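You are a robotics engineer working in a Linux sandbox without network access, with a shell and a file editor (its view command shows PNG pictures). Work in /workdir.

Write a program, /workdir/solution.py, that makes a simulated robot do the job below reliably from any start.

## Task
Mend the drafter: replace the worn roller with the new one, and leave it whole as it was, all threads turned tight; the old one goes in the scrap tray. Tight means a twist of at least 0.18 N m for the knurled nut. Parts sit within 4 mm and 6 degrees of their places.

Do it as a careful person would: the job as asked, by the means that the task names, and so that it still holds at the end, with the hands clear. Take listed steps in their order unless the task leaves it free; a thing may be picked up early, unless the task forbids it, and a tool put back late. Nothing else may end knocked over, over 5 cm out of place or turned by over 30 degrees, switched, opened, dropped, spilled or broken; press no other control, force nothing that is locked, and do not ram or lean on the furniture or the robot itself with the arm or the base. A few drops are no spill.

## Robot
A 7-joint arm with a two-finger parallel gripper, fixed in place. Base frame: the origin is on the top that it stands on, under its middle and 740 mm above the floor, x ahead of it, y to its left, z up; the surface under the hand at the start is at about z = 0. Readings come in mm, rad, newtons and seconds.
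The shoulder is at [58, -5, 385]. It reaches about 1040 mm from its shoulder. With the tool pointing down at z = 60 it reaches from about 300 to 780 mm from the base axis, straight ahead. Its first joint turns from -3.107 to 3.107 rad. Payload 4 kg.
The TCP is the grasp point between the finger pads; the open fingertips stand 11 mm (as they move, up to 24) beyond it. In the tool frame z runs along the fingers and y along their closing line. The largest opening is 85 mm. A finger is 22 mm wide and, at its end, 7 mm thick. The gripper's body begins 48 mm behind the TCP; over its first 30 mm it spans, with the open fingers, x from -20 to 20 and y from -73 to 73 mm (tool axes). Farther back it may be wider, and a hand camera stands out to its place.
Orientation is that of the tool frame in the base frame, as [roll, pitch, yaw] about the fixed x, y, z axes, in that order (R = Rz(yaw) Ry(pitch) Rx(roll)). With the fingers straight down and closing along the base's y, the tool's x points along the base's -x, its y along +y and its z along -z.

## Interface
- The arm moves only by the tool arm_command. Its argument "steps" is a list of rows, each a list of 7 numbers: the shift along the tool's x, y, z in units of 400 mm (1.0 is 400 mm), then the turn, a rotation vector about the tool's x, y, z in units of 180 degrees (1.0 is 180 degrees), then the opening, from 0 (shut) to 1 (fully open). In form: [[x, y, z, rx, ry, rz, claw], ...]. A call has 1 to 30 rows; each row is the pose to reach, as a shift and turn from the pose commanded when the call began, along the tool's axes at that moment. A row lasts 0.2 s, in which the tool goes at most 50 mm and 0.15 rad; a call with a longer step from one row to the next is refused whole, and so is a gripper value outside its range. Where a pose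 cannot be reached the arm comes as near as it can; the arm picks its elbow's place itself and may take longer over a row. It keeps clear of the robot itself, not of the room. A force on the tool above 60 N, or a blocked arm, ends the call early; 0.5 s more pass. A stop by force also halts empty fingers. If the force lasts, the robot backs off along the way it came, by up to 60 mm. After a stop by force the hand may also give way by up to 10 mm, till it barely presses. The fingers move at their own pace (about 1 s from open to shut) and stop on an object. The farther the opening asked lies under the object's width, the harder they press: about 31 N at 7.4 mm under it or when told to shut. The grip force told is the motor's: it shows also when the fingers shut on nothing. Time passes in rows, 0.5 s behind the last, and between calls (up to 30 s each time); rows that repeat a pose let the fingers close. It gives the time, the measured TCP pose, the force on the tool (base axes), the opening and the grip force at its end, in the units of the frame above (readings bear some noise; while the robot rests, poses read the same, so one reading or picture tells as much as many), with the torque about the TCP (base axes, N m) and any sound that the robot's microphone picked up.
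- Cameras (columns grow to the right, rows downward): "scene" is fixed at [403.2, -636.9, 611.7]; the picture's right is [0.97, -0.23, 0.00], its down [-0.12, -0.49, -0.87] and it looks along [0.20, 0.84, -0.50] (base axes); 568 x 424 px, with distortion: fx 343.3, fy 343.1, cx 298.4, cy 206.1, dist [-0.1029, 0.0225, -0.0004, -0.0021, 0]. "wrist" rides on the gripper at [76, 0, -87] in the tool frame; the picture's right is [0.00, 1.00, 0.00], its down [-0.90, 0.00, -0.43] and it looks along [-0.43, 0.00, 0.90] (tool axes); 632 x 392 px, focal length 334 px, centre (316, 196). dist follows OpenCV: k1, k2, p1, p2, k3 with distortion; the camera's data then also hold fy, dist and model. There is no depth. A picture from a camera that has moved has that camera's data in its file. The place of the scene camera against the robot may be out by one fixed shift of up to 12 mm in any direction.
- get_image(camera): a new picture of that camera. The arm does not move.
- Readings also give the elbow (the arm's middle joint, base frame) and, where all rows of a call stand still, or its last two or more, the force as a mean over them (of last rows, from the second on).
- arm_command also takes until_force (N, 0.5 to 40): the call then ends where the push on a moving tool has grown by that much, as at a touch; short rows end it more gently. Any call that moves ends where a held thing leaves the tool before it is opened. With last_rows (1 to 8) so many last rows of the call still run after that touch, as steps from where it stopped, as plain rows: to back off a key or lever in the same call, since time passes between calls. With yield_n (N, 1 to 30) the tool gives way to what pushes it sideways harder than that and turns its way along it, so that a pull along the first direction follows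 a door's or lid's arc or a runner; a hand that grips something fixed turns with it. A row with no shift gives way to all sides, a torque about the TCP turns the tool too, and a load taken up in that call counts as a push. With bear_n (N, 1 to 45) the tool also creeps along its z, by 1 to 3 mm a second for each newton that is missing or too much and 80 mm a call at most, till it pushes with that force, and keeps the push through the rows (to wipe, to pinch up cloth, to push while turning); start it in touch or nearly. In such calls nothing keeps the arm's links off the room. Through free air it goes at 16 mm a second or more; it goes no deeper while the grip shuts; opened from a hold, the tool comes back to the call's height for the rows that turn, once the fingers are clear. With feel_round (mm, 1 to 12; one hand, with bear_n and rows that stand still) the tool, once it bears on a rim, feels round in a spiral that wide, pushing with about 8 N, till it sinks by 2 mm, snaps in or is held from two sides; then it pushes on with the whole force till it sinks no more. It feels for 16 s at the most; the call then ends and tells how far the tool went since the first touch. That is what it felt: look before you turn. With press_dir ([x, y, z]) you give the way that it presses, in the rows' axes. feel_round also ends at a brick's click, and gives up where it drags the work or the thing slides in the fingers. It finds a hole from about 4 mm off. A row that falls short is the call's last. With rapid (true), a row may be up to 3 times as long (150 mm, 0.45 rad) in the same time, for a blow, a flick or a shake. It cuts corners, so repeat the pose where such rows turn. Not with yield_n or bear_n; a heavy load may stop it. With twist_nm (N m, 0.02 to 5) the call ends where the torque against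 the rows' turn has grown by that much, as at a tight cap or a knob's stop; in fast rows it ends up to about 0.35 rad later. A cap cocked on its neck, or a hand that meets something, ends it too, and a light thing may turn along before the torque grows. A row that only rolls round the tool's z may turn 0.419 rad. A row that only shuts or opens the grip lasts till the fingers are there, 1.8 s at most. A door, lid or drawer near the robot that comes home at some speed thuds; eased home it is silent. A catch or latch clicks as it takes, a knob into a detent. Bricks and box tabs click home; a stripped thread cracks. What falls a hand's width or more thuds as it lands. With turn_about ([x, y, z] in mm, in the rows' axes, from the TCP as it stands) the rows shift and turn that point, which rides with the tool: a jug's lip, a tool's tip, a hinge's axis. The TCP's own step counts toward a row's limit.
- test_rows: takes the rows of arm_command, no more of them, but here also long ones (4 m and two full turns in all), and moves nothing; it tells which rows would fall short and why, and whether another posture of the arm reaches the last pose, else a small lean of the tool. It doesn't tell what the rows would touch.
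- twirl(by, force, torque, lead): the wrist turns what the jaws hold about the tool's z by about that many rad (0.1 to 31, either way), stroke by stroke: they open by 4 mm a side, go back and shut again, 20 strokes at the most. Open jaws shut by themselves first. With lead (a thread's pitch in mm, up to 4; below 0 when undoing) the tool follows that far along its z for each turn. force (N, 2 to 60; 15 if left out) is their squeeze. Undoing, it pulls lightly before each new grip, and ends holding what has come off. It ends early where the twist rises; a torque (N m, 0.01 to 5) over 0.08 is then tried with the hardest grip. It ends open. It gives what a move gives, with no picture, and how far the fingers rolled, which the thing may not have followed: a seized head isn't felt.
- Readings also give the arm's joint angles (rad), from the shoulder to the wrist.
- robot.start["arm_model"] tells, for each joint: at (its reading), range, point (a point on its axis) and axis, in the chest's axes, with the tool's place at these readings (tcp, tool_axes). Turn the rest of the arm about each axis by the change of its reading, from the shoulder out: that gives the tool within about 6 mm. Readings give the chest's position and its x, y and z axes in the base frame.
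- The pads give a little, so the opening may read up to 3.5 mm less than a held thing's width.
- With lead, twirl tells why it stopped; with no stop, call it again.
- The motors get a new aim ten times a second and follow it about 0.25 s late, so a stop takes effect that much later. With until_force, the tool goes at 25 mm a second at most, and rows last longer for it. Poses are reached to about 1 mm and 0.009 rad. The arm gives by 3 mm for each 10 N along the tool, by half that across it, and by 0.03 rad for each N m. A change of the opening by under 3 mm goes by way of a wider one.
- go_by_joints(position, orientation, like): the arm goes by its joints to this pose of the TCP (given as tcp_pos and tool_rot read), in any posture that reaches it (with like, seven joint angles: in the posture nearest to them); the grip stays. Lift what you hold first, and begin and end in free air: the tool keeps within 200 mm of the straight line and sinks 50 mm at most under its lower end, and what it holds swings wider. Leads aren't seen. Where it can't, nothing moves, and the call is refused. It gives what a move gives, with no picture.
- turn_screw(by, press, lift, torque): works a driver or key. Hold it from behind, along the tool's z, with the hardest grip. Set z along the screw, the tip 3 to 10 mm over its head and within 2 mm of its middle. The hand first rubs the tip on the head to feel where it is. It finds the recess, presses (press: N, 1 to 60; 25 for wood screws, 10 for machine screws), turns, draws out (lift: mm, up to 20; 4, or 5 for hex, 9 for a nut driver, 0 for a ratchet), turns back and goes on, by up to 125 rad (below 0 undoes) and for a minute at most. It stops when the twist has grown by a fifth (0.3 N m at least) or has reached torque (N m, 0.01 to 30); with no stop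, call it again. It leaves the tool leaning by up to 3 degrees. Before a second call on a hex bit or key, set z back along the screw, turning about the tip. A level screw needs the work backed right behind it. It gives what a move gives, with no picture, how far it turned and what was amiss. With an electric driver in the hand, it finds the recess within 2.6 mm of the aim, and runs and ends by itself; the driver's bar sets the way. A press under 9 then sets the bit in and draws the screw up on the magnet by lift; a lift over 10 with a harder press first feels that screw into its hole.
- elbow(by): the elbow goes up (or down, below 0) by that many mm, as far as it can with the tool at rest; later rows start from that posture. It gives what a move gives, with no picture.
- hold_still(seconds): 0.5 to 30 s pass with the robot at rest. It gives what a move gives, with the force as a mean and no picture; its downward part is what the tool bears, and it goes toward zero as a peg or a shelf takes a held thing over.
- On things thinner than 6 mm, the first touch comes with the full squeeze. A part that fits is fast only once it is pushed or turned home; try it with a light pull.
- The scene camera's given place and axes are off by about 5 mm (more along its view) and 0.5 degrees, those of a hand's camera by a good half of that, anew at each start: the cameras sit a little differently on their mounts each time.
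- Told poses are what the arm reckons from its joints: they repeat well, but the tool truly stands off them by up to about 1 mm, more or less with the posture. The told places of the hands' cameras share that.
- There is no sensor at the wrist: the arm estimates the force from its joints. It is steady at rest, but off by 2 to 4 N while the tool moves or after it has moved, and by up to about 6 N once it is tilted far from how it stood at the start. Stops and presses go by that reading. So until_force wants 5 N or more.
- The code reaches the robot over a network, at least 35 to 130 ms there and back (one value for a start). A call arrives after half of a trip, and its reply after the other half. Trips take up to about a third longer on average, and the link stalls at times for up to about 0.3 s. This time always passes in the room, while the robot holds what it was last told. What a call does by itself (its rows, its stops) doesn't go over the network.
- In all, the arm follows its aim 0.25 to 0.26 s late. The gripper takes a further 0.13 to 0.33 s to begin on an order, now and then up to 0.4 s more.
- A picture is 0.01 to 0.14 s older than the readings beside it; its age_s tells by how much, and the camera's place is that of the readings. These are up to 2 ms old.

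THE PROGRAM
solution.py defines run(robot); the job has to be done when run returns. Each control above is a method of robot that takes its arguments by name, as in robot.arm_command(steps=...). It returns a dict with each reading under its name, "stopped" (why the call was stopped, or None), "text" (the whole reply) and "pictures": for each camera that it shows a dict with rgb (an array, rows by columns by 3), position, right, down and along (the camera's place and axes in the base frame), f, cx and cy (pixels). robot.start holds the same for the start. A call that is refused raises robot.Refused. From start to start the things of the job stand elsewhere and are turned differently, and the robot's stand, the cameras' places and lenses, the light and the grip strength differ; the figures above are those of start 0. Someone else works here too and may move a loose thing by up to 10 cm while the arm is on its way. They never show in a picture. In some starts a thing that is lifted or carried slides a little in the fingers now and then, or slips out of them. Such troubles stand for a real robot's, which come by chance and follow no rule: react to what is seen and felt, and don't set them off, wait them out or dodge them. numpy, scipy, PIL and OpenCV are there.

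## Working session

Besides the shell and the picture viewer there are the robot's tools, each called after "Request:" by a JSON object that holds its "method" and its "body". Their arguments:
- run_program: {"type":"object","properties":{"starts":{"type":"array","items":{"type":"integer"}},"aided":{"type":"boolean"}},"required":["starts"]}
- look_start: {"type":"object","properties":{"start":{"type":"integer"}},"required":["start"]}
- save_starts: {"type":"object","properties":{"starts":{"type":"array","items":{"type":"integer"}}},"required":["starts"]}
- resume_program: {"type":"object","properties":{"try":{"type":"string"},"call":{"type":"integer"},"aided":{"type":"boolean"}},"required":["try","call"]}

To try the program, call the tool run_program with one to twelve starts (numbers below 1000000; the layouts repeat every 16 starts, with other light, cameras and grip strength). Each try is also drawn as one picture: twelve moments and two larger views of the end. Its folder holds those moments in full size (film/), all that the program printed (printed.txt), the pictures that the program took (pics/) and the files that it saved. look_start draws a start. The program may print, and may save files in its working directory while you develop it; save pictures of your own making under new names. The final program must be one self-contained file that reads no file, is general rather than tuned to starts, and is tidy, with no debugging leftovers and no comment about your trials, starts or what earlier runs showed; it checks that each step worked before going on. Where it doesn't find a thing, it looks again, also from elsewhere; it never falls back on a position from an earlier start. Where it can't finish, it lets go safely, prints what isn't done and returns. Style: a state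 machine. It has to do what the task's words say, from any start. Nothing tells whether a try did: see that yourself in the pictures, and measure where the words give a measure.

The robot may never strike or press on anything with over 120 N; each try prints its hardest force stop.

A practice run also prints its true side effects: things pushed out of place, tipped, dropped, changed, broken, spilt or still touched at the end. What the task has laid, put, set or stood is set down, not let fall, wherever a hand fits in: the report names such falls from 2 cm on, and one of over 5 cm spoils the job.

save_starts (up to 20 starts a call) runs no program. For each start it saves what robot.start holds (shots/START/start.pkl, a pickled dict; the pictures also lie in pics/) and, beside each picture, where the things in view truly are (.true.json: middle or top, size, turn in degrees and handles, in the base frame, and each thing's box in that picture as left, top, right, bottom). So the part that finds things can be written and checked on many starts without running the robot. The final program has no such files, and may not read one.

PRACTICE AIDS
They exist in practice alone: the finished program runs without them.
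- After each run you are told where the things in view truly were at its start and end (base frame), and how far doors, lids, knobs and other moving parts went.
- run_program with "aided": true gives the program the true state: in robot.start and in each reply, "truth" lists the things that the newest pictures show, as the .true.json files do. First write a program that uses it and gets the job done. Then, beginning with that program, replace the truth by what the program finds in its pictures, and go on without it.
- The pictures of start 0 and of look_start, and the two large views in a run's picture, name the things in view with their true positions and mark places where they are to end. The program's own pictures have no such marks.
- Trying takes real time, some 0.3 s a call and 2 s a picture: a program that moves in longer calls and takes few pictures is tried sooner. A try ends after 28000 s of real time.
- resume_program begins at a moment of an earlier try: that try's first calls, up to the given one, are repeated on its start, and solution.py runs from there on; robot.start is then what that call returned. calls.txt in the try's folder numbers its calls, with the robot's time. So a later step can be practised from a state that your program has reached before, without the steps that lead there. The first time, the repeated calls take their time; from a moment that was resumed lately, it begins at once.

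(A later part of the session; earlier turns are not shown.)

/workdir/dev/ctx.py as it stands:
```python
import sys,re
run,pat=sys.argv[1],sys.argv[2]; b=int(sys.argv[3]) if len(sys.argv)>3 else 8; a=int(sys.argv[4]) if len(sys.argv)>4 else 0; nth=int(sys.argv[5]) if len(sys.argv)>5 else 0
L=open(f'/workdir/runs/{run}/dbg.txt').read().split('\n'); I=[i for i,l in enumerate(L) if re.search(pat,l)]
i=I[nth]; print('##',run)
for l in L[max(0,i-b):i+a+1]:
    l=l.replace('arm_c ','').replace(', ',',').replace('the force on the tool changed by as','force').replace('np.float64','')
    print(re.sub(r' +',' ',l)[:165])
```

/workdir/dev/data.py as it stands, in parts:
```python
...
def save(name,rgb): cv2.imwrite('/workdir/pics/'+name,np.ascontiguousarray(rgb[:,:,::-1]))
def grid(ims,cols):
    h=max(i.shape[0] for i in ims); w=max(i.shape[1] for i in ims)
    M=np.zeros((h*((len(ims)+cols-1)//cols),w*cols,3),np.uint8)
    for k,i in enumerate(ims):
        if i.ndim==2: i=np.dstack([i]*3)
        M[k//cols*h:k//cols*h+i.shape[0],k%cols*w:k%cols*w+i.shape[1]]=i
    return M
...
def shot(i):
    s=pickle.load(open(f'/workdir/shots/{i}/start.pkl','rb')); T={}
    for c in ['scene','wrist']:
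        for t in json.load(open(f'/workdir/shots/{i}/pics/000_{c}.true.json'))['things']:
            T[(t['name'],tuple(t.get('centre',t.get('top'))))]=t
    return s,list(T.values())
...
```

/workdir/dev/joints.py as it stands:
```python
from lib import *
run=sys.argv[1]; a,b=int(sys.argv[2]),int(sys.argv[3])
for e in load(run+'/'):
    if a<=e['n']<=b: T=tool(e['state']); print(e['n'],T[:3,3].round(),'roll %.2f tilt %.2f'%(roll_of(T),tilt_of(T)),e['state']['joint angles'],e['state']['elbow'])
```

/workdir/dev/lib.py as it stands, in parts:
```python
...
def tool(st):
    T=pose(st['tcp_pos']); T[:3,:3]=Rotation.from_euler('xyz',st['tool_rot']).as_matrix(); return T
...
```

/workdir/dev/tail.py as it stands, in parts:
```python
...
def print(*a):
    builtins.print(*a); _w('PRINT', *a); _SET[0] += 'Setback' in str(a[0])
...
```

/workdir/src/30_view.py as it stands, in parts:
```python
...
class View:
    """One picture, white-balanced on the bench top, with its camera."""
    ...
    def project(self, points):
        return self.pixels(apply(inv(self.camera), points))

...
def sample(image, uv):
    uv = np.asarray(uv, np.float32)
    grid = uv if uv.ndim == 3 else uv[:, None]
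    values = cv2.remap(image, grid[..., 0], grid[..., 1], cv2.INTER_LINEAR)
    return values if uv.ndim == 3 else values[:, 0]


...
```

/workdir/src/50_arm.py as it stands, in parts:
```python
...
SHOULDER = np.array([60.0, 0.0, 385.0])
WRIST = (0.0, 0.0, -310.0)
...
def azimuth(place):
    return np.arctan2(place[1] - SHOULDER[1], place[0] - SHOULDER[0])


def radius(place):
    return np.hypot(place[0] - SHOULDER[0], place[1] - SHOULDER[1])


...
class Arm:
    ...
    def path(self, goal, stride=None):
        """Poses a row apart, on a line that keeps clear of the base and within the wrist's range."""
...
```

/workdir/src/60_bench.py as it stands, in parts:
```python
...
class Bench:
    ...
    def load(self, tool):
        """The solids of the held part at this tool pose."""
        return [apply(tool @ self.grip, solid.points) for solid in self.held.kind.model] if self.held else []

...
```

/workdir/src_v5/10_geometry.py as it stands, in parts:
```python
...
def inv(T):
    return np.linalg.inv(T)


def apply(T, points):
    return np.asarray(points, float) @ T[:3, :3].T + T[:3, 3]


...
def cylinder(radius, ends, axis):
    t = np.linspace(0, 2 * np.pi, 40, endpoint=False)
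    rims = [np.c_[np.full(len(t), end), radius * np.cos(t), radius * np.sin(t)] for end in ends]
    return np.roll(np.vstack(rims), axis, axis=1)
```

View /workdir/runs/023_start168/film.png

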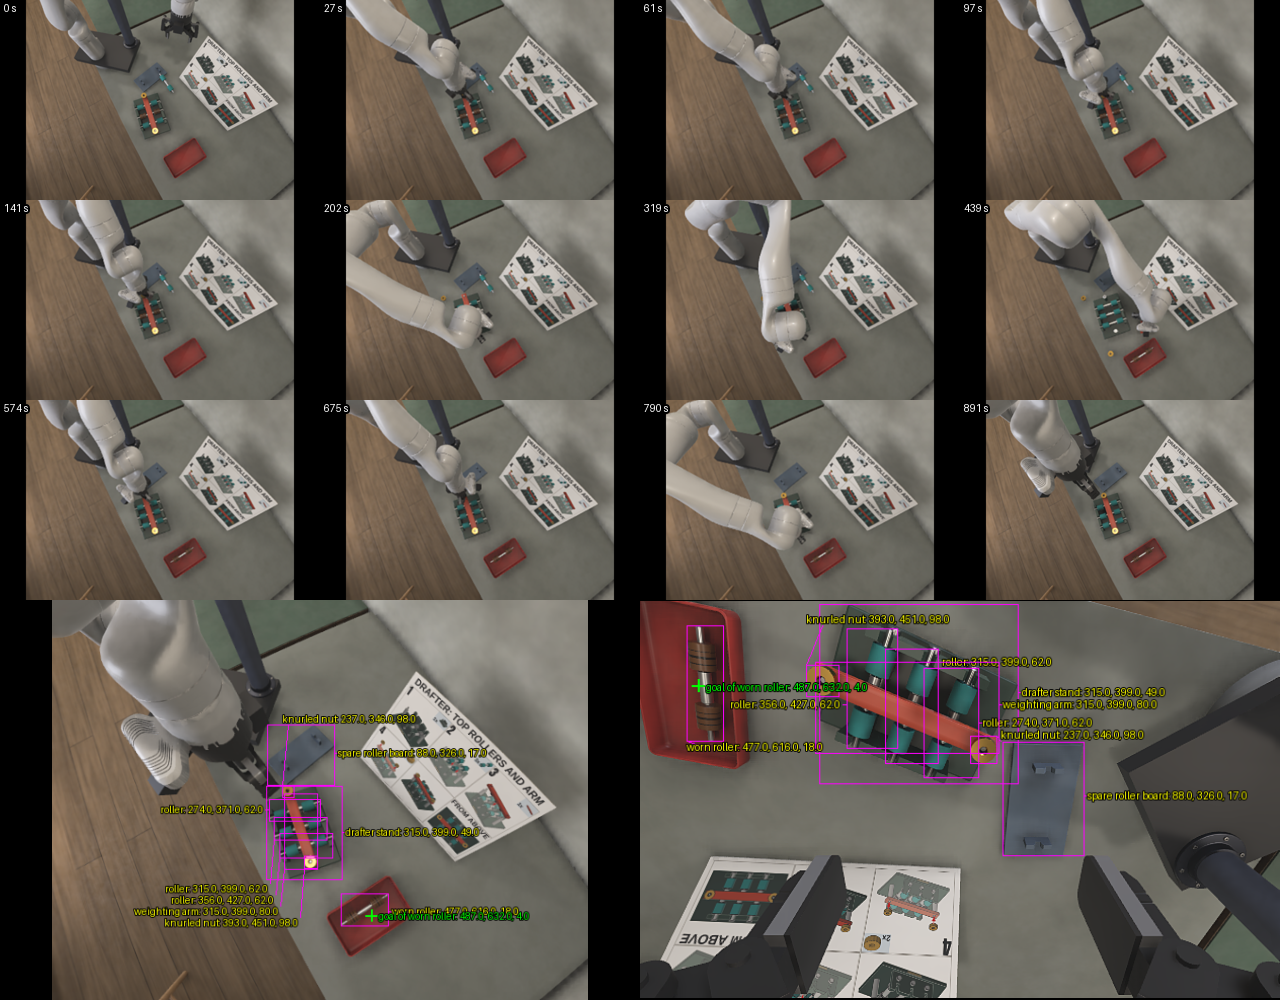

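```bash
cd /workdir && grep -H "blocked" runs/*/dbg.txt | grep -v PRINT | sed 's/dbg.txt//; s/arm_c //; s/, /,/g' | cut -c6-190 | head -20; python3 - <<'E'
import sys; sys.path.insert(0,'/workdir/dev')
from lib import *
for i in range(56):
    s,T=shot(i)
    if i<16 or i in (24,40): print(i,np.round(s['tcp_pos']),'az %.0f'%np.degrees(azimuth(s['tcp_pos'])),s['joint angles'][:3],'stand az', [('%.0f'%np.degrees(azimuth(t['centre']))) for t in T if t['name']=='drafter stand'])
E
```

```text
020_start62/:307 t602 n12  [513.0,410.4,266.0] roll 0.27 tilt 0.276 F [-1.1,2.0,-1.3] M 0.03 w 84.8 0.0  stopped in row 12: the arm was blocked (hand on something ou 
021_start3/:254 t502 n4  [393.1,80.7,108.6] roll -2.88 tilt 1.081 F [-0.7,0.7,-0.3] M 0.1 w 25.8 30.9  stopped in row 3: the arm was blocked (forearm on something  
022_start101/:3 go_by t5 n0  [-268.7,323.1,395.7] roll 0.56 tilt 0.142 F [-1.1,0.5,0.2] M 0.1 w 85.2 0.1  the arm was blocked; the commanded pose is now the measured  
023_start168/:1 t1 n4  [1.0,459.7,295.6] roll 1.44 tilt 0.000 F [0.1,0.1,0.0] M -0.01 w 85.1 0.1  stopped in row 1: the arm was blocked (arm near the robot's  
023_start168/:3 t3 n4  [0.9,460.3,322.9] roll 1.44 tilt 0.009 F [1.3,0.6,0.1] M -0.05 w 85.1 0.2  stopped in row 3: the arm was blocked (arm near the robot's  
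0 [440. 132. 390.] az 19 [-0.4, 0.433, -1.07] stand az ['19']
1 [436. 107. 367.] az 16 [-0.389, 0.363, -0.904] stand az ['-7']
2 [ 47. 457. 306.] az 92 [1.499, 0.45, -0.141] stand az ['58']
3 [302. 347. 370.] az 55 [0.904, 0.309, -0.073] stand az ['29']
4 [272. 471. 286.] az 66 [1.07, 0.597, -0.127] stand az ['19']
5 [-188.  389.  312.] az 123 [1.62, 0.586, -0.827] stand az ['84']
6 [509.  54. 376.] az 7 [-0.471, 0.536, -0.96] stand az ['16']
7 [540. -24. 349.] az -3 [-0.696, 0.775, -1.264] stand az ['19']
8 [ 13. 437. 354.] az 96 [1.607, 0.361, -0.094] stand az ['57']
9 [441. 318. 373.] az 40 [0.6, 0.478, -0.15] stand az ['11']
10 [ 197. -506.  289.] az -75 [-1.229, 0.604, 0.136] stand az ['-89']
11 [489. 237. 378.] az 29 [0.532, 0.454, 0.047] stand az ['13']
12 [ 509. -190.  301.] az -23 [-0.002, 0.564, 0.642] stand az ['13']
13 [ 478. -258.  362.] az -32 [-0.264, 0.487, 0.471] stand az ['-2']
14 [541.  50. 294.] az 6 [-0.468, 0.737, -1.018] stand az ['4']
15 [550. 248. 312.] az 27 [0.206, 0.696, -0.501] stand az ['13']
24 [276. 368. 386.] az 60 [0.995, 0.305, -0.058] stand az ['57']
40 [369. 399. 304.] az 52 [0.789, 0.559, -0.195] stand az ['57']
```

```bash
cd /workdir && cat dev/t_rest.py | head -30; cat > dev/t_215.py <<'E'
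from t_rest import *
E
```

```text
from lib import *
import types,sys
src=open('/workdir/dev/tail.py').read()
exec(src[src.index('def _P(T)'):src.index('class _Proxy')]); exec(src[src.index('def _thaw'):src.index("_wrap(Job, 'next_step'")])
class R:
    Refused=Exception
    def __init__(s,st): s.start=st
def job(run,k):
    F=sorted(glob.glob(f'/workdir/runs/{run}/state_*.pkl')); d=pickle.load(open(F[k],'rb')); n=int(F[k][-7:-4])
    e=[e for e in load(run+'/') if e['n']<=n and e['cam']=='wrist'][-1]
    j=Job(R(e['state'])); _thaw(j,d); return j
if __name__=='__main__':
  for run in ['018_start%d'%s for s in (13,28,57,58,59,60,61,62,63,68,8)]:
    j=job(run,3); b,h=j.bench,j.hand; nut=j.nuts[0]; t0=time.time()
    nut.T=nut.T@DOWN; nut.T[2,3]=8; nut.place=Place.ASTRAY; out=[]
    for step in range(3):
        tw,hold=h.choose_grasp(nut); T=nut.T@tw@hold.tool; h.tried.clear()
        out.append('pick t%.2f b%.2f h%d c%d'%(tilt_of(T),(lambda T:-against_forearm(T)[2])(T),b.hits(T,43.4,nut),hold.cost))
        b.held,b.grip,b.grip_width=nut,inv(hold.tool),hold.width
        nut.spot,(T,place)=h.choose_rest(nut); G=h.tool_for(T)
        out.append('put t%.2f b%.2f h%d @%.0f,%.0f'%(tilt_of(G),(lambda T:-against_forearm(T)[2])(G),b.hits(G,43.4),*T[:2,3]))
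        b.held=None; nut.T=T; nut.place=place
        if place is Place.PARKED: break
    print(run,' | '.join(out),'%.1fs'%(time.time()-t0))
```

```bash
cd /workdir && python3 dev/ctx.py 022_start101 "===== SURVEY" 0 22 | cut -c1-190; (cd dev; python3 joints.py 022_start101 0 14; python3 - <<'E'
from lib import *
for run in ['022_start101','023_start168']:
    L=load(run+'/'); print(run,{k:v for k,v in L[0]['state'].items() if k not in('text','arm_model')})
E
); grep -n "parking" runs/022_start101/dbg.txt
```

```text
## 022_start101
===== SURVEY None call 0
1 t1 n2 [-251.0,360.8,390.3] roll 0.86 tilt 0.000 F [-0.7,0.4,-2.9] M -0.16 w 85.2 0.1 
2 pic scene 
 matches ['0.66@116,544']
3 go_by t5 n0 [-268.7,323.1,395.7] roll 0.56 tilt 0.142 F [-1.1,0.5,0.2] M 0.1 w 85.2 0.1 the arm was blocked; the commanded pose is now the measured 
4 t8 n11 [109.8,484.7,390.2] roll 1.57 tilt 0.003 F [0.2,-0.4,-0.6] M 0.07 w 85.2 0.0 
5 pic wrist 
 matches ['0.68@118,552']
 fit 1 v ['dark','gold','red','teal'] q0.74 (116.7 552.2 -1.2 | -0.0 -0.0 60.3) d (-0.5 1.2 -1.2 | -0.0 -0.0 0.3) 
6 t10 n2 [110.0,491.9,389.8] roll 1.57 tilt 0.004 F [0.0,-0.7,-0.7] M 0.18 w 85.2 0.0 
7 pic wrist 
8 t13 n12 [110.7,492.9,390.3] roll -0.00 tilt 0.004 F [0.9,-0.4,-1.5] M -0.08 w 85.2 0.1 
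9 pic wrist 
10 t16 n12 [110.1,492.4,390.1] roll -1.58 tilt 0.003 F [-0.5,0.2,-1.1] M 0.04 w 85.2 0.0 
11 pic wrist 
 fit 3 v ['dark','gold','red','teal'] q0.75 (121.6 552.6 -0.2 | -0.0 -0.0 60.4) d (2.8 -4.1 -0.2 | -0.0 -0.0 0.0) (1.4 5.3 0.2 | 0.0 -0.1 -0.1)
12 t18 n7 [75.3,470.9,144.2] roll -1.56 tilt 0.004 F [1.3,0.6,0.4] M 0.11 w 85.2 0.1 
13 pic wrist 
14 t23 n20 [75.3,470.8,145.9] roll 1.29 tilt 0.002 F [-0.4,1.0,-2.0] M -0.06 w 85.2 0.1 
15 t25 n3 [75.4,471.2,145.0] roll 1.57 tilt 0.003 F [-0.1,-0.2,0.3] M -0.02 w 85.2 0.0 
16 pic wrist 
 fit 5 v ['brown','dark','gold','red','teal'] q0.85 (121.8 552.6 -0.4 | 0.0 0.0 60.2) d (0.1 -0.1 -0.2 | 0.1 0.0 -0.2) (1.6 4.8 0.8 | -0.0 -0.1 0.1)
 matches ['0.83@71,835','0.53@41,826','0.53@101,844','0.52@56,862','0.51@86,808']
2 [-251.  361.  390.] roll 0.86 tilt 0.00 [2.613, 0.436, 0.52, 1.395, -0.216, 1.367, 1.052] [-92.9, 96.9, 765.0]
5 [110. 485. 390.] roll 1.57 tilt 0.00 [2.169, 0.747, 1.419, 1.368, -0.737, 1.618, 2.19] [-95.0, 246.0, 689.0]
7 [110. 492. 390.] roll 1.57 tilt 0.00 [2.152, 0.757, 1.405, 1.342, -0.744, 1.623, 2.18] [-92.0, 250.8, 685.8]
9 [111. 493. 390.] roll -0.00 tilt 0.00 [2.162, 0.89, 1.632, 1.339, -0.915, 1.765, 0.73] [-115.1, 282.0, 645.1]
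11 [110. 492. 390.] roll -1.58 tilt 0.00 [2.168, 0.885, 1.627, 1.344, -0.908, 1.756, -0.848] [-115.1, 279.0, 646.1]
13 [ 75. 471. 144.] roll -1.56 tilt 0.00 [2.258, 1.189, 1.389, 1.787, -1.227, 1.328, -0.576] [-181.0, 310.1, 536.0]
022_start101 {'stopped': None, 't': 1.0, 'tcp_pos': [-251.0, 360.8, 390.3], 'tool_rot': [3.142, 0.0, -3.141], 'wrist_force': [-0.7, 0.4, -2.9], 'moment': [-0.14, -0.21, -0.16], 'grip_width': 85.2, 'grip_force': 0.1, 'joint angles': [2.613, 0.436, 0.52, 1.395, -0.216, 1.367, 1.052], 'elbow': [-92.9, 96.9, 765.0], "joints allow a turn about the tool's z of": [4.712, -0.175], 'chest position': [-0.1, -0.1, 384.9], 'chest axes': [[1.0, 0.0, 0.0], [0.0, 1.0, 0.0], [0.0, 0.0, 1.0]]}
023_start168 {'stopped': None, 't': 5.4, 'tcp_pos': [1.2, 459.0, 390.6], 'tool_rot': [3.138, 0.0, -3.141], 'wrist_force': [1.5, 0.1, -0.7], 'moment': [0.01, 0.13, 0.05], 'grip_width': 85.1, 'grip_force': 0.0, 'joint angles': [1.499, 0.401, -0.297, 1.422, 0.119, 1.333, 1.34], 'elbow': [77.1, 161.9, 773.1], "joints allow a turn about the tool's z of": [0.0, -2.443], 'chest position': [0.0, -0.1, 384.8], 'chest axes': [[1.0, 0.0, 0.0], [0.0, 1.0, 0.0], [0.0, 0.0, 1.0]], 'stops so far': 2}
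35:    parking weighting arm (-28.2 594.6 10.0 | 0.0 0.0 60.0)
36:    parking near nut (175.8 378.6 8.0 | 0.0 0.0 0.0)
37:    parking far nut (235.8 474.6 8.0 | 0.0 0.0 0.0)
```

View /workdir/runs/022_start101/film.png

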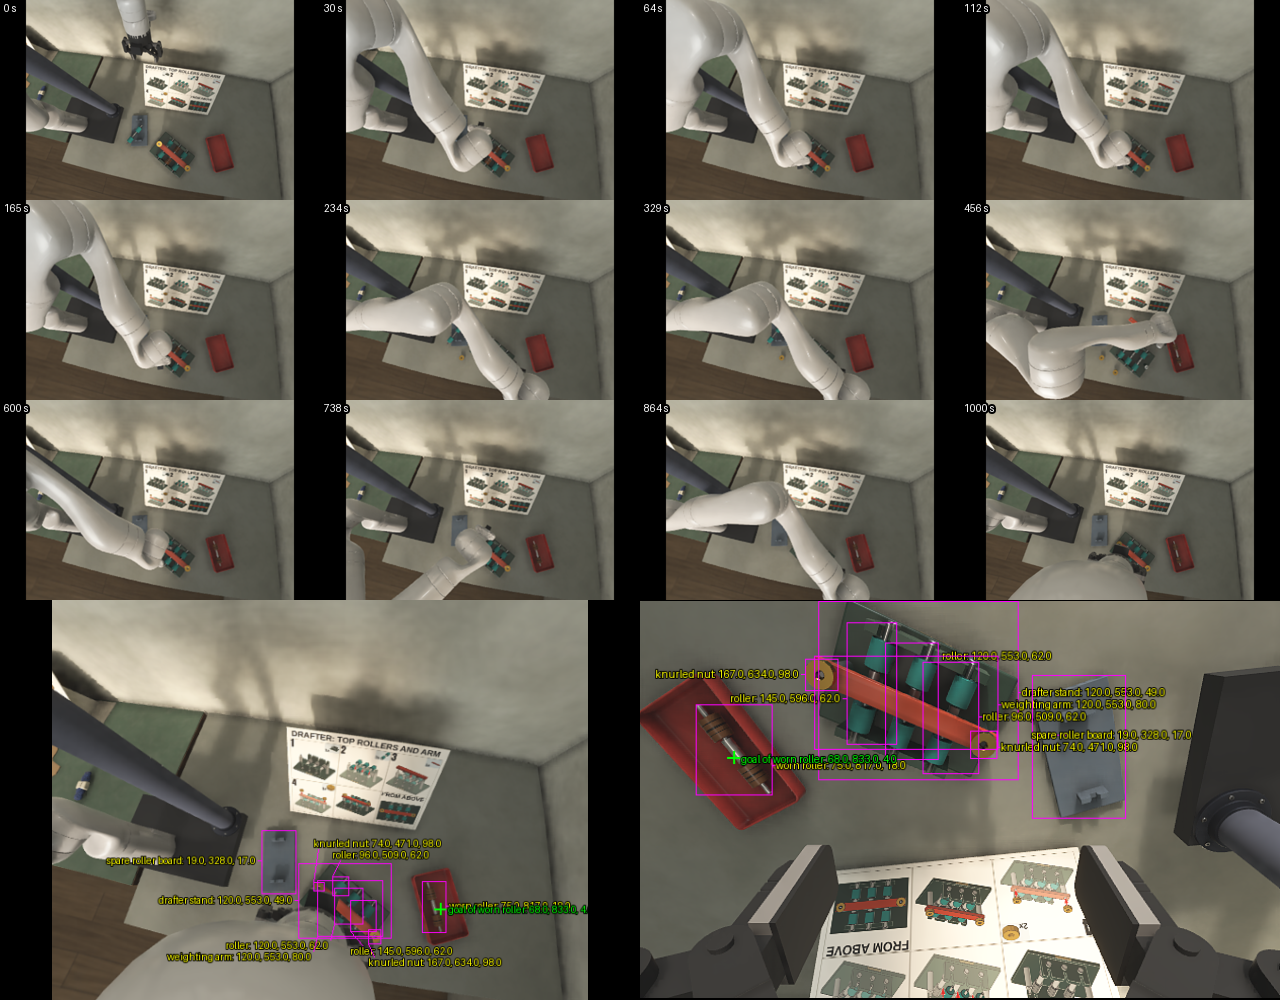

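```bash
cd /workdir/dev && python3 - <<'E'
from lib import *
ims=[]
for i in range(16):
    s,T=shot(i); p=s['pictures']['scene']; v=View(p); im=p['rgb'].copy()
    for z in range(0,1400,100):
        uv=v.project(np.array([[0,0,z]],float))[0]
        loc=apply(inv(v.camera),[0,0,z])
        if loc[2]>50 and abs(loc[0]/loc[2])<1.1 and abs(loc[1]/loc[2])<1: cv2.circle(im,tuple(np.round(uv).astype(int)),2,(255,0,0),-1)
    cv2.putText(im,str(i),(5,25),0,.9,(255,255,0),2)
    ims.append(cv2.resize(im,(340,254),interpolation=cv2.INTER_AREA))
save('g.png',grid(ims,4))
s,T=shot(0); print(s['arm_model'])
E
```

```text
{'at': [-0.39951, 0.43267, -1.07006, 1.60239, 0.38816, 1.33849, 2.41868], 'range': [[-3.05433, 3.05433], [-2.19911, 2.19911], [-3.05433, 3.05433], [0.03491, 2.53073], [-3.05433, 3.05433], [-2.04204, 2.04204], [-3.05433, 3.05433]], 'point': [[60.0, 0.0, -128.3], [57.9, -5.0, 0.0], [136.7, -45.1, 191.0], [214.5, -74.7, 384.4], [363.2, 64.2, 338.8], [440.4, 132.5, 314.5], [440.4, 132.6, 147.0]], 'axis': [[0.0, 0.0, 1.0], [0.389, 0.9212, 0.0], [-0.3862, 0.1631, -0.9079], [-0.5469, 0.7521, 0.3678], [-0.7302, -0.6434, 0.2298], [-0.6612, 0.7502, -0.0005], [-0.0007, 0.0001, 1.0]], 'slides': [False, False, False, False, False, False, False], 'tcp': [440.5, 132.6, 5.0], 'tool_axes': [[-1.0, 0.0005, -0.0007], [0.0005, 1.0, -0.0001], [0.0007, -0.0001, -1.0]]}
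```

View /workdir/pics/g.png

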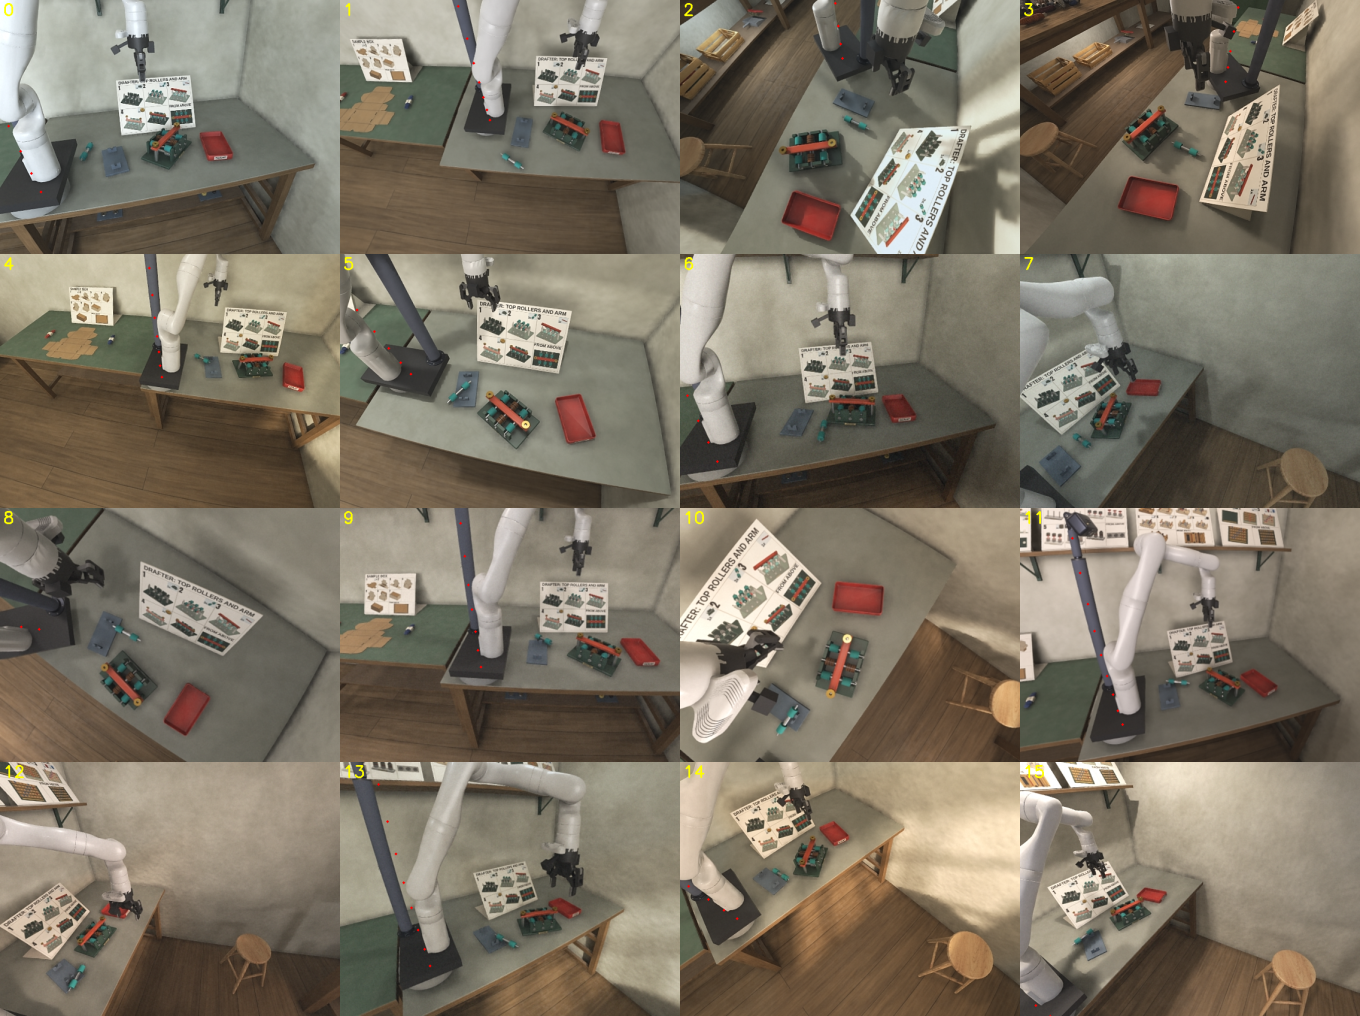

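```bash
cd /workdir/dev && python3 - <<'E'
from lib import *
xs=np.arange(-200,120,4.); ys=np.arange(0,300,4.); X,Y=np.meshgrid(xs,ys)
tot=np.zeros(X.shape); cnt=np.zeros(X.shape); mins=np.ones(X.shape)
for i in [1,2,3,4,5,8,9,11,13,17,18,19,20,21,24,25,27,29]:
    s,T=shot(i); v=View(s['pictures']['scene'])
    blue=((v.hue[...,1]>0.15)&(v.hue[...,0]>-0.22)).astype(np.float32)
    a=np.zeros(X.shape); c=np.zeros(X.shape)
    for z in range(120,900,40):
        P=np.c_[X.ravel(),Y.ravel(),np.full(X.size,z)]
        uv=v.project(P).reshape(*X.shape,2); ok=sample(v.clear,uv)>0
        a+=ok*sample(blue,uv); c+=ok
    m=a/np.maximum(c,1); 
    if m.max()>0.5: tot+=np.where(c>0,m/m.max(),1); cnt+=1
M=tot/cnt; k=M>0.8*M.max()
print(M.max(),'centre',X[k].mean(),Y[k].mean(),'x',X[k].min(),X[k].max(),'y',Y[k].min(),Y[k].max())
k=M>0.6*M.max(); print('x',X[k].min(),X[k].max(),'y',Y[k].min(),Y[k].max())
c=np.array([X[M>0.8*M.max()].mean(),Y[M>0.8*M.max()].mean()])
ims=[]
for i in (11,13,5,4):
    s,T=shot(i); v=View(s['pictures']['scene']); im=s['pictures']['scene']['rgb'].copy()
    for z in range(100,1300,100):
        for q in v.project(cylinder(28,(z,z),2)[:40]+(*c,0)): cv2.circle(im,tuple(np.round(q).astype(int)),0,(255,255,0),-1)
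    ims.append(im)
save('g.png',grid(ims,2))
E
```

```text
0.9692437065972223 centre -53.795918367346935 160.16326530612244 x -68.0 -40.0 y 124.0 192.0
x -72.0 -32.0 y 120.0 212.0
```

View /workdir/pics/g.png

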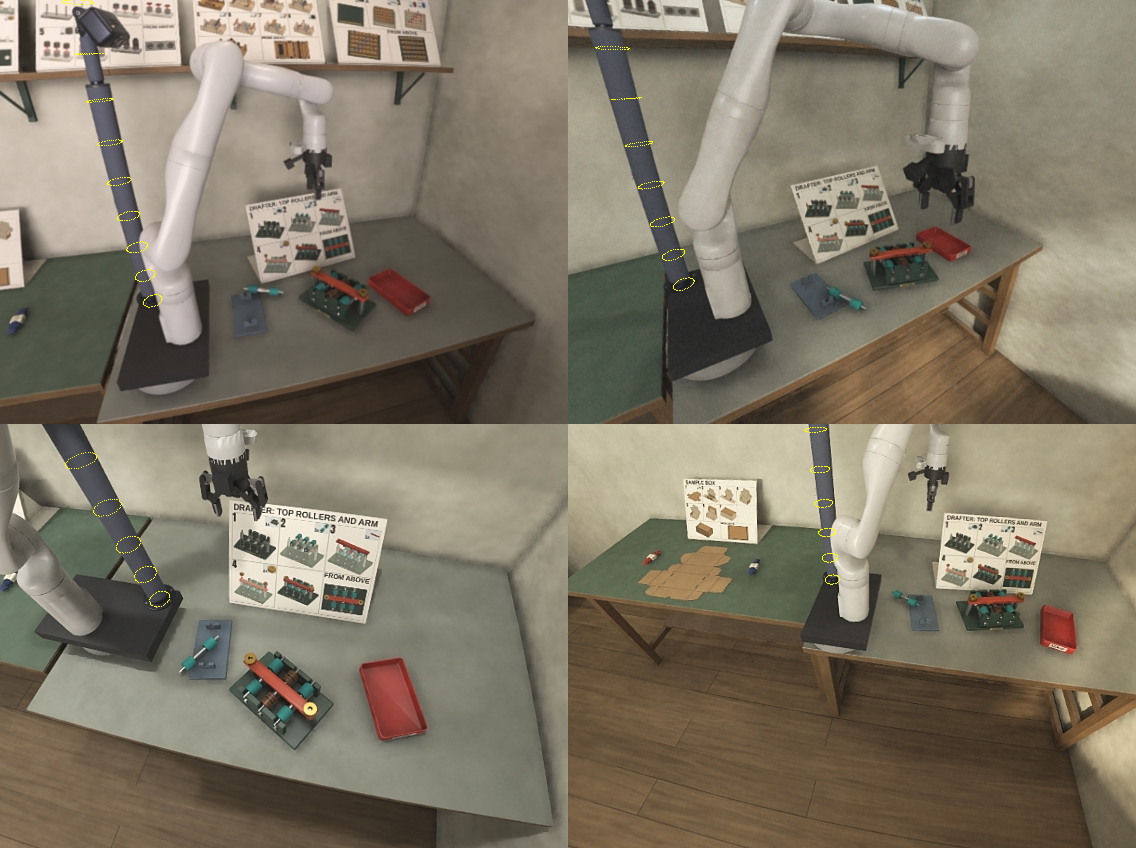

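```bash
cd /workdir && grep -n "go_by\|=====" runs/022_start101/dbg.txt | cut -c1-150 | head -20; cd dev; python3 joints.py 022_start101 13 260 | cut -c1-140; python3 - <<'E'
from lib import *
M=np.array([-52,165.])
def segd(a,b):
    t=np.clip((M-a)@(b-a)/max((b-a)@(b-a),1e-9),0,1); return np.linalg.norm(a+t*(b-a)-M)
for i in range(56):
    s,T=shot(i); tl=tool(s); W=apply(tl,WRIST)[:2]; E=np.array(s['elbow'][:2]); S=SHOULDER[:2]
    d=min(segd(S,E),segd(E,W))
    if d<150: print(i,i%16,'tcp',np.round(s['tcp_pos']),'az %.0f'%np.degrees(azimuth(s['tcp_pos'])),'elbow',E,'gap %.0f'%d)
E
```

```text
1:===== SURVEY None call 0
5:3 go_by t5 n0  [-268.7, 323.1, 395.7] roll 0.56 tilt 0.142 F [-1.1, 0.5, 0.2] M 0.1 w 85.2 0.1  the arm was blocked; the commanded pose is now the m
38:===== UNSCREW near nut call 16
116:===== PARK near nut call 84
134:===== UNSCREW far nut call 92
211:===== PARK far nut call 159
229:===== PARK weighting arm call 167
263:===== SCRAP worn roller call 184
293:===== SEAT new roller call 201
337:===== SEAT weighting arm call 221
381:===== START near nut call 241
430:===== START far nut call 265
480:===== TIGHTEN near nut call 290
643:===== TIGHTEN far nut call 438
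753:===== INSPECT None call 533
780:===== DONE None call 545
13 [ 75. 471. 144.] roll -1.56 tilt 0.00 [2.258, 1.189, 1.389, 1.787, -1.227, 1.328, -0.576] [-181.0, 310.1, 536.0]
16 [ 75. 471. 145.] roll 1.57 tilt 0.00 [2.082, 0.881, 0.894, 1.78, -0.857, 0.92, 2.306] [-94.2, 289.9, 649.1]
19 [ 76. 471. 160.] roll 1.61 tilt 0.00 [2.084, 0.85, 0.897, 1.772, -0.815, 0.937, 2.313] [-89.9, 282.0, 659.0]
21 [ 74. 470. 153.] roll 1.61 tilt 0.00 [2.079, 0.859, 0.883, 1.778, -0.824, 0.922, 2.318] [-89.8, 285.1, 655.9]
86 [175. 378.  73.] roll 1.34 tilt 0.01 [1.197, 0.792, -0.099, 2.039, 0.213, 0.318, 1.148] [174.0, 277.0, 680.0]
92 [173. 380. 160.] roll 1.33 tilt 0.00 [1.15, 0.593, -0.183, 2.002, 0.199, 0.562, 1.143] [161.1, 211.9, 734.0]
94 [169. 634. 160.] roll 1.22 tilt 0.00 [1.328, 1.033, -0.176, 0.988, 0.169, 1.134, 1.129] [152.0, 348.9, 601.1]
96 [168. 634. 153.] roll 1.22 tilt 0.00 [1.33, 1.042, -0.176, 0.99, 0.171, 1.122, 1.127] [152.0, 350.9, 597.8]
161 [236. 474.  75.] roll 1.41 tilt 0.00 [0.7, 1.166, -0.941, 1.62, 1.107, 0.977, 0.585] [359.0, 242.1, 555.8]
167 [234. 474. 160.] roll 1.40 tilt 0.01 [0.672, 1.023, -1.026, 1.602, 0.97, 1.096, 0.649] [344.1, 215.0, 609.1]
169 [135. 576. 160.] roll -0.39 tilt 0.00 [1.107, 1.004, -0.691, 1.285, 0.653, 1.08, -0.819] [224.1, 311.9, 614.2]
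171 [136. 577. 137.] roll -0.39 tilt 0.00 [1.11, 1.031, -0.672, 1.302, 0.668, 1.031, -0.829] [226.0, 318.9, 603.9]
177 [-15. 618.  77.] roll -0.64 tilt 0.01 [1.435, 1.187, -0.606, 1.11, 0.665, 1.035, -1.026] [119.0, 384.0, 545.9]
184 [-16. 620. 160.] roll -0.64 tilt 0.01 [1.433, 1.061, -0.618, 1.091, 0.59, 1.147, -0.976] [117.0, 361.0, 592.8]
186 [121. 552. 160.] roll 1.16 tilt 0.00 [0.997, 1.068, -0.963, 1.388, 0.904, 1.159, 0.543] [266.1, 303.0, 592.1]
188 [122. 554. 113.] roll 1.16 tilt 0.00 [1.004, 1.138, -0.932, 1.417, 0.972, 1.079, 0.499] [271.2, 315.9, 566.2]
194 [ 78. 808. 140.] roll -1.18 tilt 0.36 [1.363, 1.337, -0.627, 0.52, 0.511, 1.031, -1.26] [150.9, 398.0, 486.0]
201 [ 81. 800. 160.] roll -1.18 tilt 0.37 [1.346, 1.276, -0.583, 0.595, 0.454, 1.011, -1.257] [155.8, 390.0, 511.0]
203 [ 52. 308. 161.] roll 1.06 tilt 0.03 [0.845, 0.744, -1.04, 2.272, 1.033, 0.714, 0.023] [252.9, 203.9, 698.0]
205 [ 53. 308.  72.] roll 1.07 tilt 0.02 [1.089, 0.89, -0.675, 2.314, 1.47, 0.492, -0.342] [215.9, 284.0, 653.0]
211 [121. 553. 125.] roll 1.17 tilt 0.00 [1.019, 1.094, -0.892, 1.415, 0.913, 1.066, 0.536] [262.1, 313.0, 581.8]
213 [120. 552. 115.] roll 1.16 tilt 0.01 [1.019, 1.112, -0.883, 1.417, 0.916, 1.051, 0.529] [263.0, 315.0, 575.8]
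221 [120. 552. 160.] roll 1.17 tilt 0.00 [1.016, 1.04, -0.904, 1.393, 0.848, 1.121, 0.585] [257.0, 302.0, 602.0]
223 [-15. 620. 160.] roll -0.65 tilt 0.01 [1.456, 1.047, -0.559, 1.091, 0.538, 1.134, -0.958] [108.0, 359.1, 597.8]
225 [-14. 620.  68.] roll -0.64 tilt 0.01 [1.473, 1.175, -0.503, 1.119, 0.574, 0.977, -0.974] [104.0, 385.1, 549.9]
231 [135. 578. 145.] roll -0.39 tilt 0.00 [1.157, 0.995, -0.578, 1.293, 0.571, 1.018, -0.77] [207.0, 319.0, 617.0]
233 [135. 578. 135.] roll -0.39 tilt 0.01 [1.154, 1.012, -0.576, 1.295, 0.572, 1.0, -0.766] [210.1, 322.2, 611.0]
241 [135. 577. 160.] roll -0.39 tilt 0.01 [1.157, 0.97, -0.572, 1.281, 0.539, 1.047, -0.745] [204.9, 313.9, 625.0]
243 [174. 380. 161.] roll -0.23 tilt 0.00 [0.866, 0.672, -0.588, 1.988, 0.595, 0.658, -0.785] [232.9, 193.1, 715.9]
245 [174. 380.  63.] roll -0.24 tilt 0.00 [1.025, 0.86, -0.361, 2.021, 0.757, 0.396, -0.939] [230.1, 268.0, 661.0]
251 [ 74. 471. 145.] roll 1.43 tilt 0.00 [0.977, 0.981, -0.977, 1.737, 0.972, 0.99, 0.623] [261.0, 283.0, 622.9]
253 [ 73. 471. 138.] roll 1.42 tilt 0.00 [0.984, 0.991, -0.965, 1.74, 0.984, 0.974, 0.613] [260.0, 286.1, 620.0]
2 2 tcp [ 47. 457. 306.] az 92 elbow [ 78.9 181.9] gap 128
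5 5 tcp [-188.  389.  312.] az 123 elbow [ 55.9 229. ] gap 109
8 8 tcp [ 13. 437. 354.] az 96 elbow [ 60.1 148. ] gap 108
51 3 tcp [211. 501. 298.] az 73 elbow [118.  227.8] gap 149
```

```bash
cd /workdir && ls runs/022_start101/film && python3 - <<'E'
import cv2,glob,numpy as np
F=sorted(glob.glob('runs/022_start101/film/*.png'))
ims=[cv2.imread(F[k]) for k in (0,1,3,5)]
print(ims[0].shape)
cv2.imwrite('pics/g.png',np.vstack([np.hstack(ims[:2]),np.hstack(ims[2:])]))
E
grep -H "go_by" runs/*/dbg.txt | grep -v "w [0-9.]* [0-9.]* *$" | cut -c1-200 | head; grep -h "go_by" runs/*/dbg.txt | wc -l
```

```text
00_0s.png
01_30s.png
02_64s.png
03_112s.png
04_165s.png
05_234s.png
06_329s.png
07_456s.png
08_600s.png
09_738s.png
10_864s.png
11_1000s.png
(400, 640, 3)
runs/022_start101/dbg.txt:3 go_by t5 n0  [-268.7, 323.1, 395.7] roll 0.56 tilt 0.142 F [-1.1, 0.5, 0.2] M 0.1 w 85.2 0.1  the arm was blocked; the commanded pose is now the measured  
98
```

View /workdir/pics/g.png

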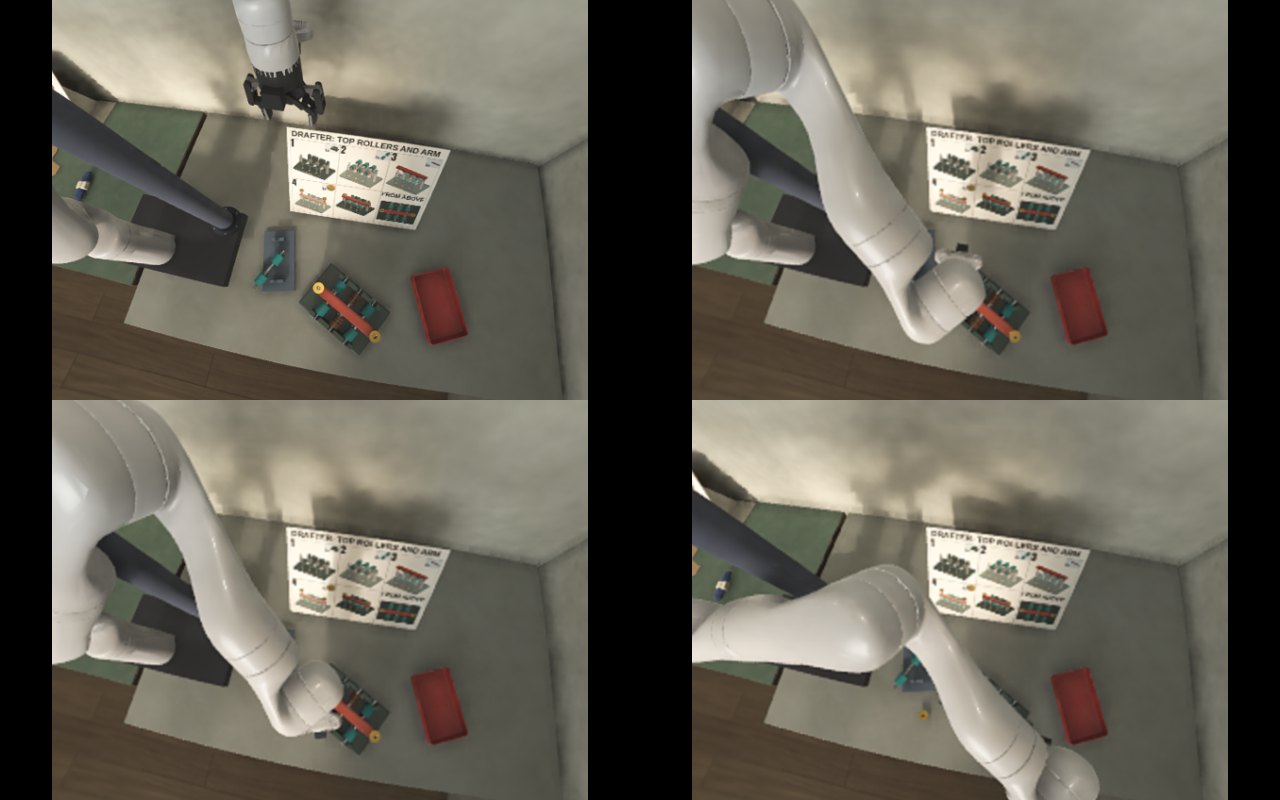

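Request:
{"method": "save_starts", "body": {"starts": [101,117,133,149,165,181,197,213,229,245,261,277,293,309,325,341,357,373,389,168]}}

```text
shots/101: start.pkl, pics/000_scene.true.json, pics/000_wrist.true.json
shots/117: start.pkl, pics/000_scene.true.json, pics/000_wrist.true.json
shots/133: start.pkl, pics/000_scene.true.json, pics/000_wrist.true.json
shots/149: start.pkl, pics/000_scene.true.json, pics/000_wrist.true.json
shots/165: start.pkl, pics/000_scene.true.json, pics/000_wrist.true.json
shots/181: start.pkl, pics/000_scene.true.json, pics/000_wrist.true.json
shots/197: start.pkl, pics/000_scene.true.json, pics/000_wrist.true.json
shots/213: start.pkl, pics/000_scene.true.json, pics/000_wrist.true.json
shots/229: start.pkl, pics/000_scene.true.json, pics/000_wrist.true.json
shots/245: start.pkl, pics/000_scene.true.json, pics/000_wrist.true.json
shots/261: start.pkl, pics/000_scene.true.json, pics/000_wrist.true.json
shots/277: start.pkl, pics/000_scene.true.json, pics/000_wrist.true.json
shots/293: start.pkl, pics/000_scene.true.json, pics/000_wrist.true.json
shots/309: start.pkl, pics/000_scene.true.json, pics/000_wrist.true.json
shots/325: start.pkl, pics/000_scene.true.json, pics/000_wrist.true.json
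shots/341: start.pkl, pics/000_scene.true.json, pics/000_wrist.true.json
shots/357: start.pkl, pics/000_scene.true.json, pics/000_wrist.true.json
shots/373: start.pkl, pics/000_scene.true.json, pics/000_wrist.true.json
shots/389: start.pkl, pics/000_scene.true.json, pics/000_wrist.true.json
shots/168: start.pkl, pics/000_scene.true.json, pics/000_wrist.true.json
```

```bash
cd /workdir/dev && python3 - <<'E'
from lib import *
M=np.array([-52,165.])
def segd(a,b):
    t=np.clip((M-a)@(b-a)/max((b-a)@(b-a),1e-9),0,1); return np.linalg.norm(a+t*(b-a)-M)
for i in [5,21,37,53]+list(range(101,390,16))+[168]:
    s,T=shot(i); tl=tool(s); W=apply(tl,WRIST); E=np.array(s['elbow']); S=SHOULDER[:2]
    links=np.vstack([np.linspace(SHOULDER,E,30),np.linspace(E,W,30)]); p=next(p for p in links if radius(p)>=200)
    print(i,'tcp',np.round(s['tcp_pos']),'az %.0f'%np.degrees(azimuth(s['tcp_pos'])),'elbow',E[:2],'passes at %.0f'%np.degrees(azimuth(p)),'gap upper %.0f fore %.0f'%(segd(S,E[:2]),segd(E[:2],W[:2])),np.round(s['joint angles'],1))
E
```

```text
5 tcp [-188.  389.  312.] az 123 elbow [ 55.9 229. ] passes at 91 gap upper 109 fore 113 [ 1.6  0.6 -0.8  1.6  0.5  1.2  0.6]
21 tcp [287. 390. 375.] az 60 elbow [149. 123.] passes at 56 gap upper 187 fore 205 [ 1.   0.4 -0.1  1.5  0.   1.3  2.1]
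37 tcp [197. 373. 314.] az 70 elbow [116.  114.9] passes at 67 gap upper 173 fore 175 [ 1.2  0.3 -0.1  1.8  0.   1.   1.9]
53 tcp [287. 461. 320.] az 64 elbow [154.  199.9] passes at 65 gap upper 172 fore 209 [ 1.2  0.6  0.1  1.4 -0.   1.2  2.1]
101 tcp [-251.  361.  370.] az 131 elbow [-98.8  99. ] passes at 145 gap upper 81 fore 74 [ 2.6  0.5  0.5  1.4 -0.2  1.3  1.1]
117 tcp [160. 431. 384.] az 77 elbow [104. 135.] passes at 74 gap upper 158 fore 159 [ 1.3  0.3 -0.1  1.5  0.   1.3  1.8]
133 tcp [178. 424. 306.] az 74 elbow [125.  155.9] passes at 69 gap upper 167 fore 177 [ 1.2  0.4 -0.1  1.7  0.1  1.1  1.8]
149 tcp [-249.  387.  288.] az 129 elbow [ 19.  266.2] passes at 99 gap upper 86 fore 121 [ 1.8  0.7 -0.9  1.5  0.6  1.2  0.4]
165 tcp [394. 336. 291.] az 45 elbow [218.1 125. ] passes at 38 gap upper 199 fore 273 [ 0.7  0.5 -0.1  1.6  0.1  1.1  2.3]
181 tcp [-27. 515. 307.] az 100 elbow [ 33.9 230. ] passes at 96 gap upper 93 fore 108 [ 1.7  0.6 -0.1  1.4  0.   1.2  1.4]
197 tcp [109. 446. 282.] az 84 elbow [101.  181.9] passes at 78 gap upper 146 fore 154 [ 1.4  0.5 -0.1  1.7  0.1  1.   1.6]
213 tcp [181. 506. 303.] az 77 elbow [115.  223.9] passes at 76 gap upper 148 fore 177 [ 1.4  0.6  0.   1.4 -0.   1.2  1.8]
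229 tcp [ -7. 479. 340.] az 98 elbow [ 56. 190.] passes at 92 gap upper 109 fore 111 [ 1.6  0.5 -0.1  1.5  0.1  1.2  1.4]
245 tcp [192. 463. 347.] az 74 elbow [133.  172.1] passes at 68 gap upper 168 fore 185 [ 1.2  0.5 -0.1  1.5  0.1  1.2  1.8]
261 tcp [212. 386. 374.] az 69 elbow [114.1 104.9] passes at 66 gap upper 175 fore 177 [ 1.1  0.3 -0.1  1.6  0.   1.2  1.9]
277 tcp [-98. 413. 321.] az 111 elbow [ 60.9 178.1] passes at 94 gap upper 113 fore 101 [ 1.6  0.4 -0.5  1.6  0.2  1.1  1. ]
293 tcp [248. 484. 283.] az 69 elbow [167.2 212.8] passes at 63 gap upper 174 fore 224 [ 1.1  0.6 -0.1  1.4  0.1  1.1  1.9]
309 tcp [-212.  408.  346.] az 124 elbow [ 52.9 253. ] passes at 92 gap upper 107 fore 129 [ 1.6  0.7 -0.9  1.4  0.5  1.3  0.5]
325 tcp [280. 438. 340.] az 63 elbow [164.  165.9] passes at 58 gap upper 183 fore 216 [ 1.   0.5 -0.1  1.4  0.1  1.2  2. ]
341 tcp [ 64. 456. 392.] az 89 elbow [ 87.9 151. ] passes at 83 gap upper 140 fore 138 [ 1.4  0.4 -0.2  1.4  0.1  1.3  1.5]
357 tcp [ 64. 487. 307.] az 90 elbow [ 78.9 203.9] passes at 85 gap upper 127 fore 137 [ 1.5  0.5 -0.1  1.5  0.   1.1  1.5]
373 tcp [-199.  415.  338.] az 122 elbow [ 62.9 256.1] passes at 89 gap upper 114 fore 137 [ 1.6  0.7 -1.   1.4  0.6  1.3  0.6]
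389 tcp [298. 349. 348.] az 56 elbow [148.  102.9] passes at 53 gap upper 192 fore 209 [ 0.9  0.3 -0.1  1.7  0.   1.2  2.1]
168 tcp [  1. 460. 296.] az 97 elbow [ 61.1 192. ] passes at 90 gap upper 113 fore 116 [ 1.6  0.5 -0.2  1.6  0.1  1.1  1.4]
```

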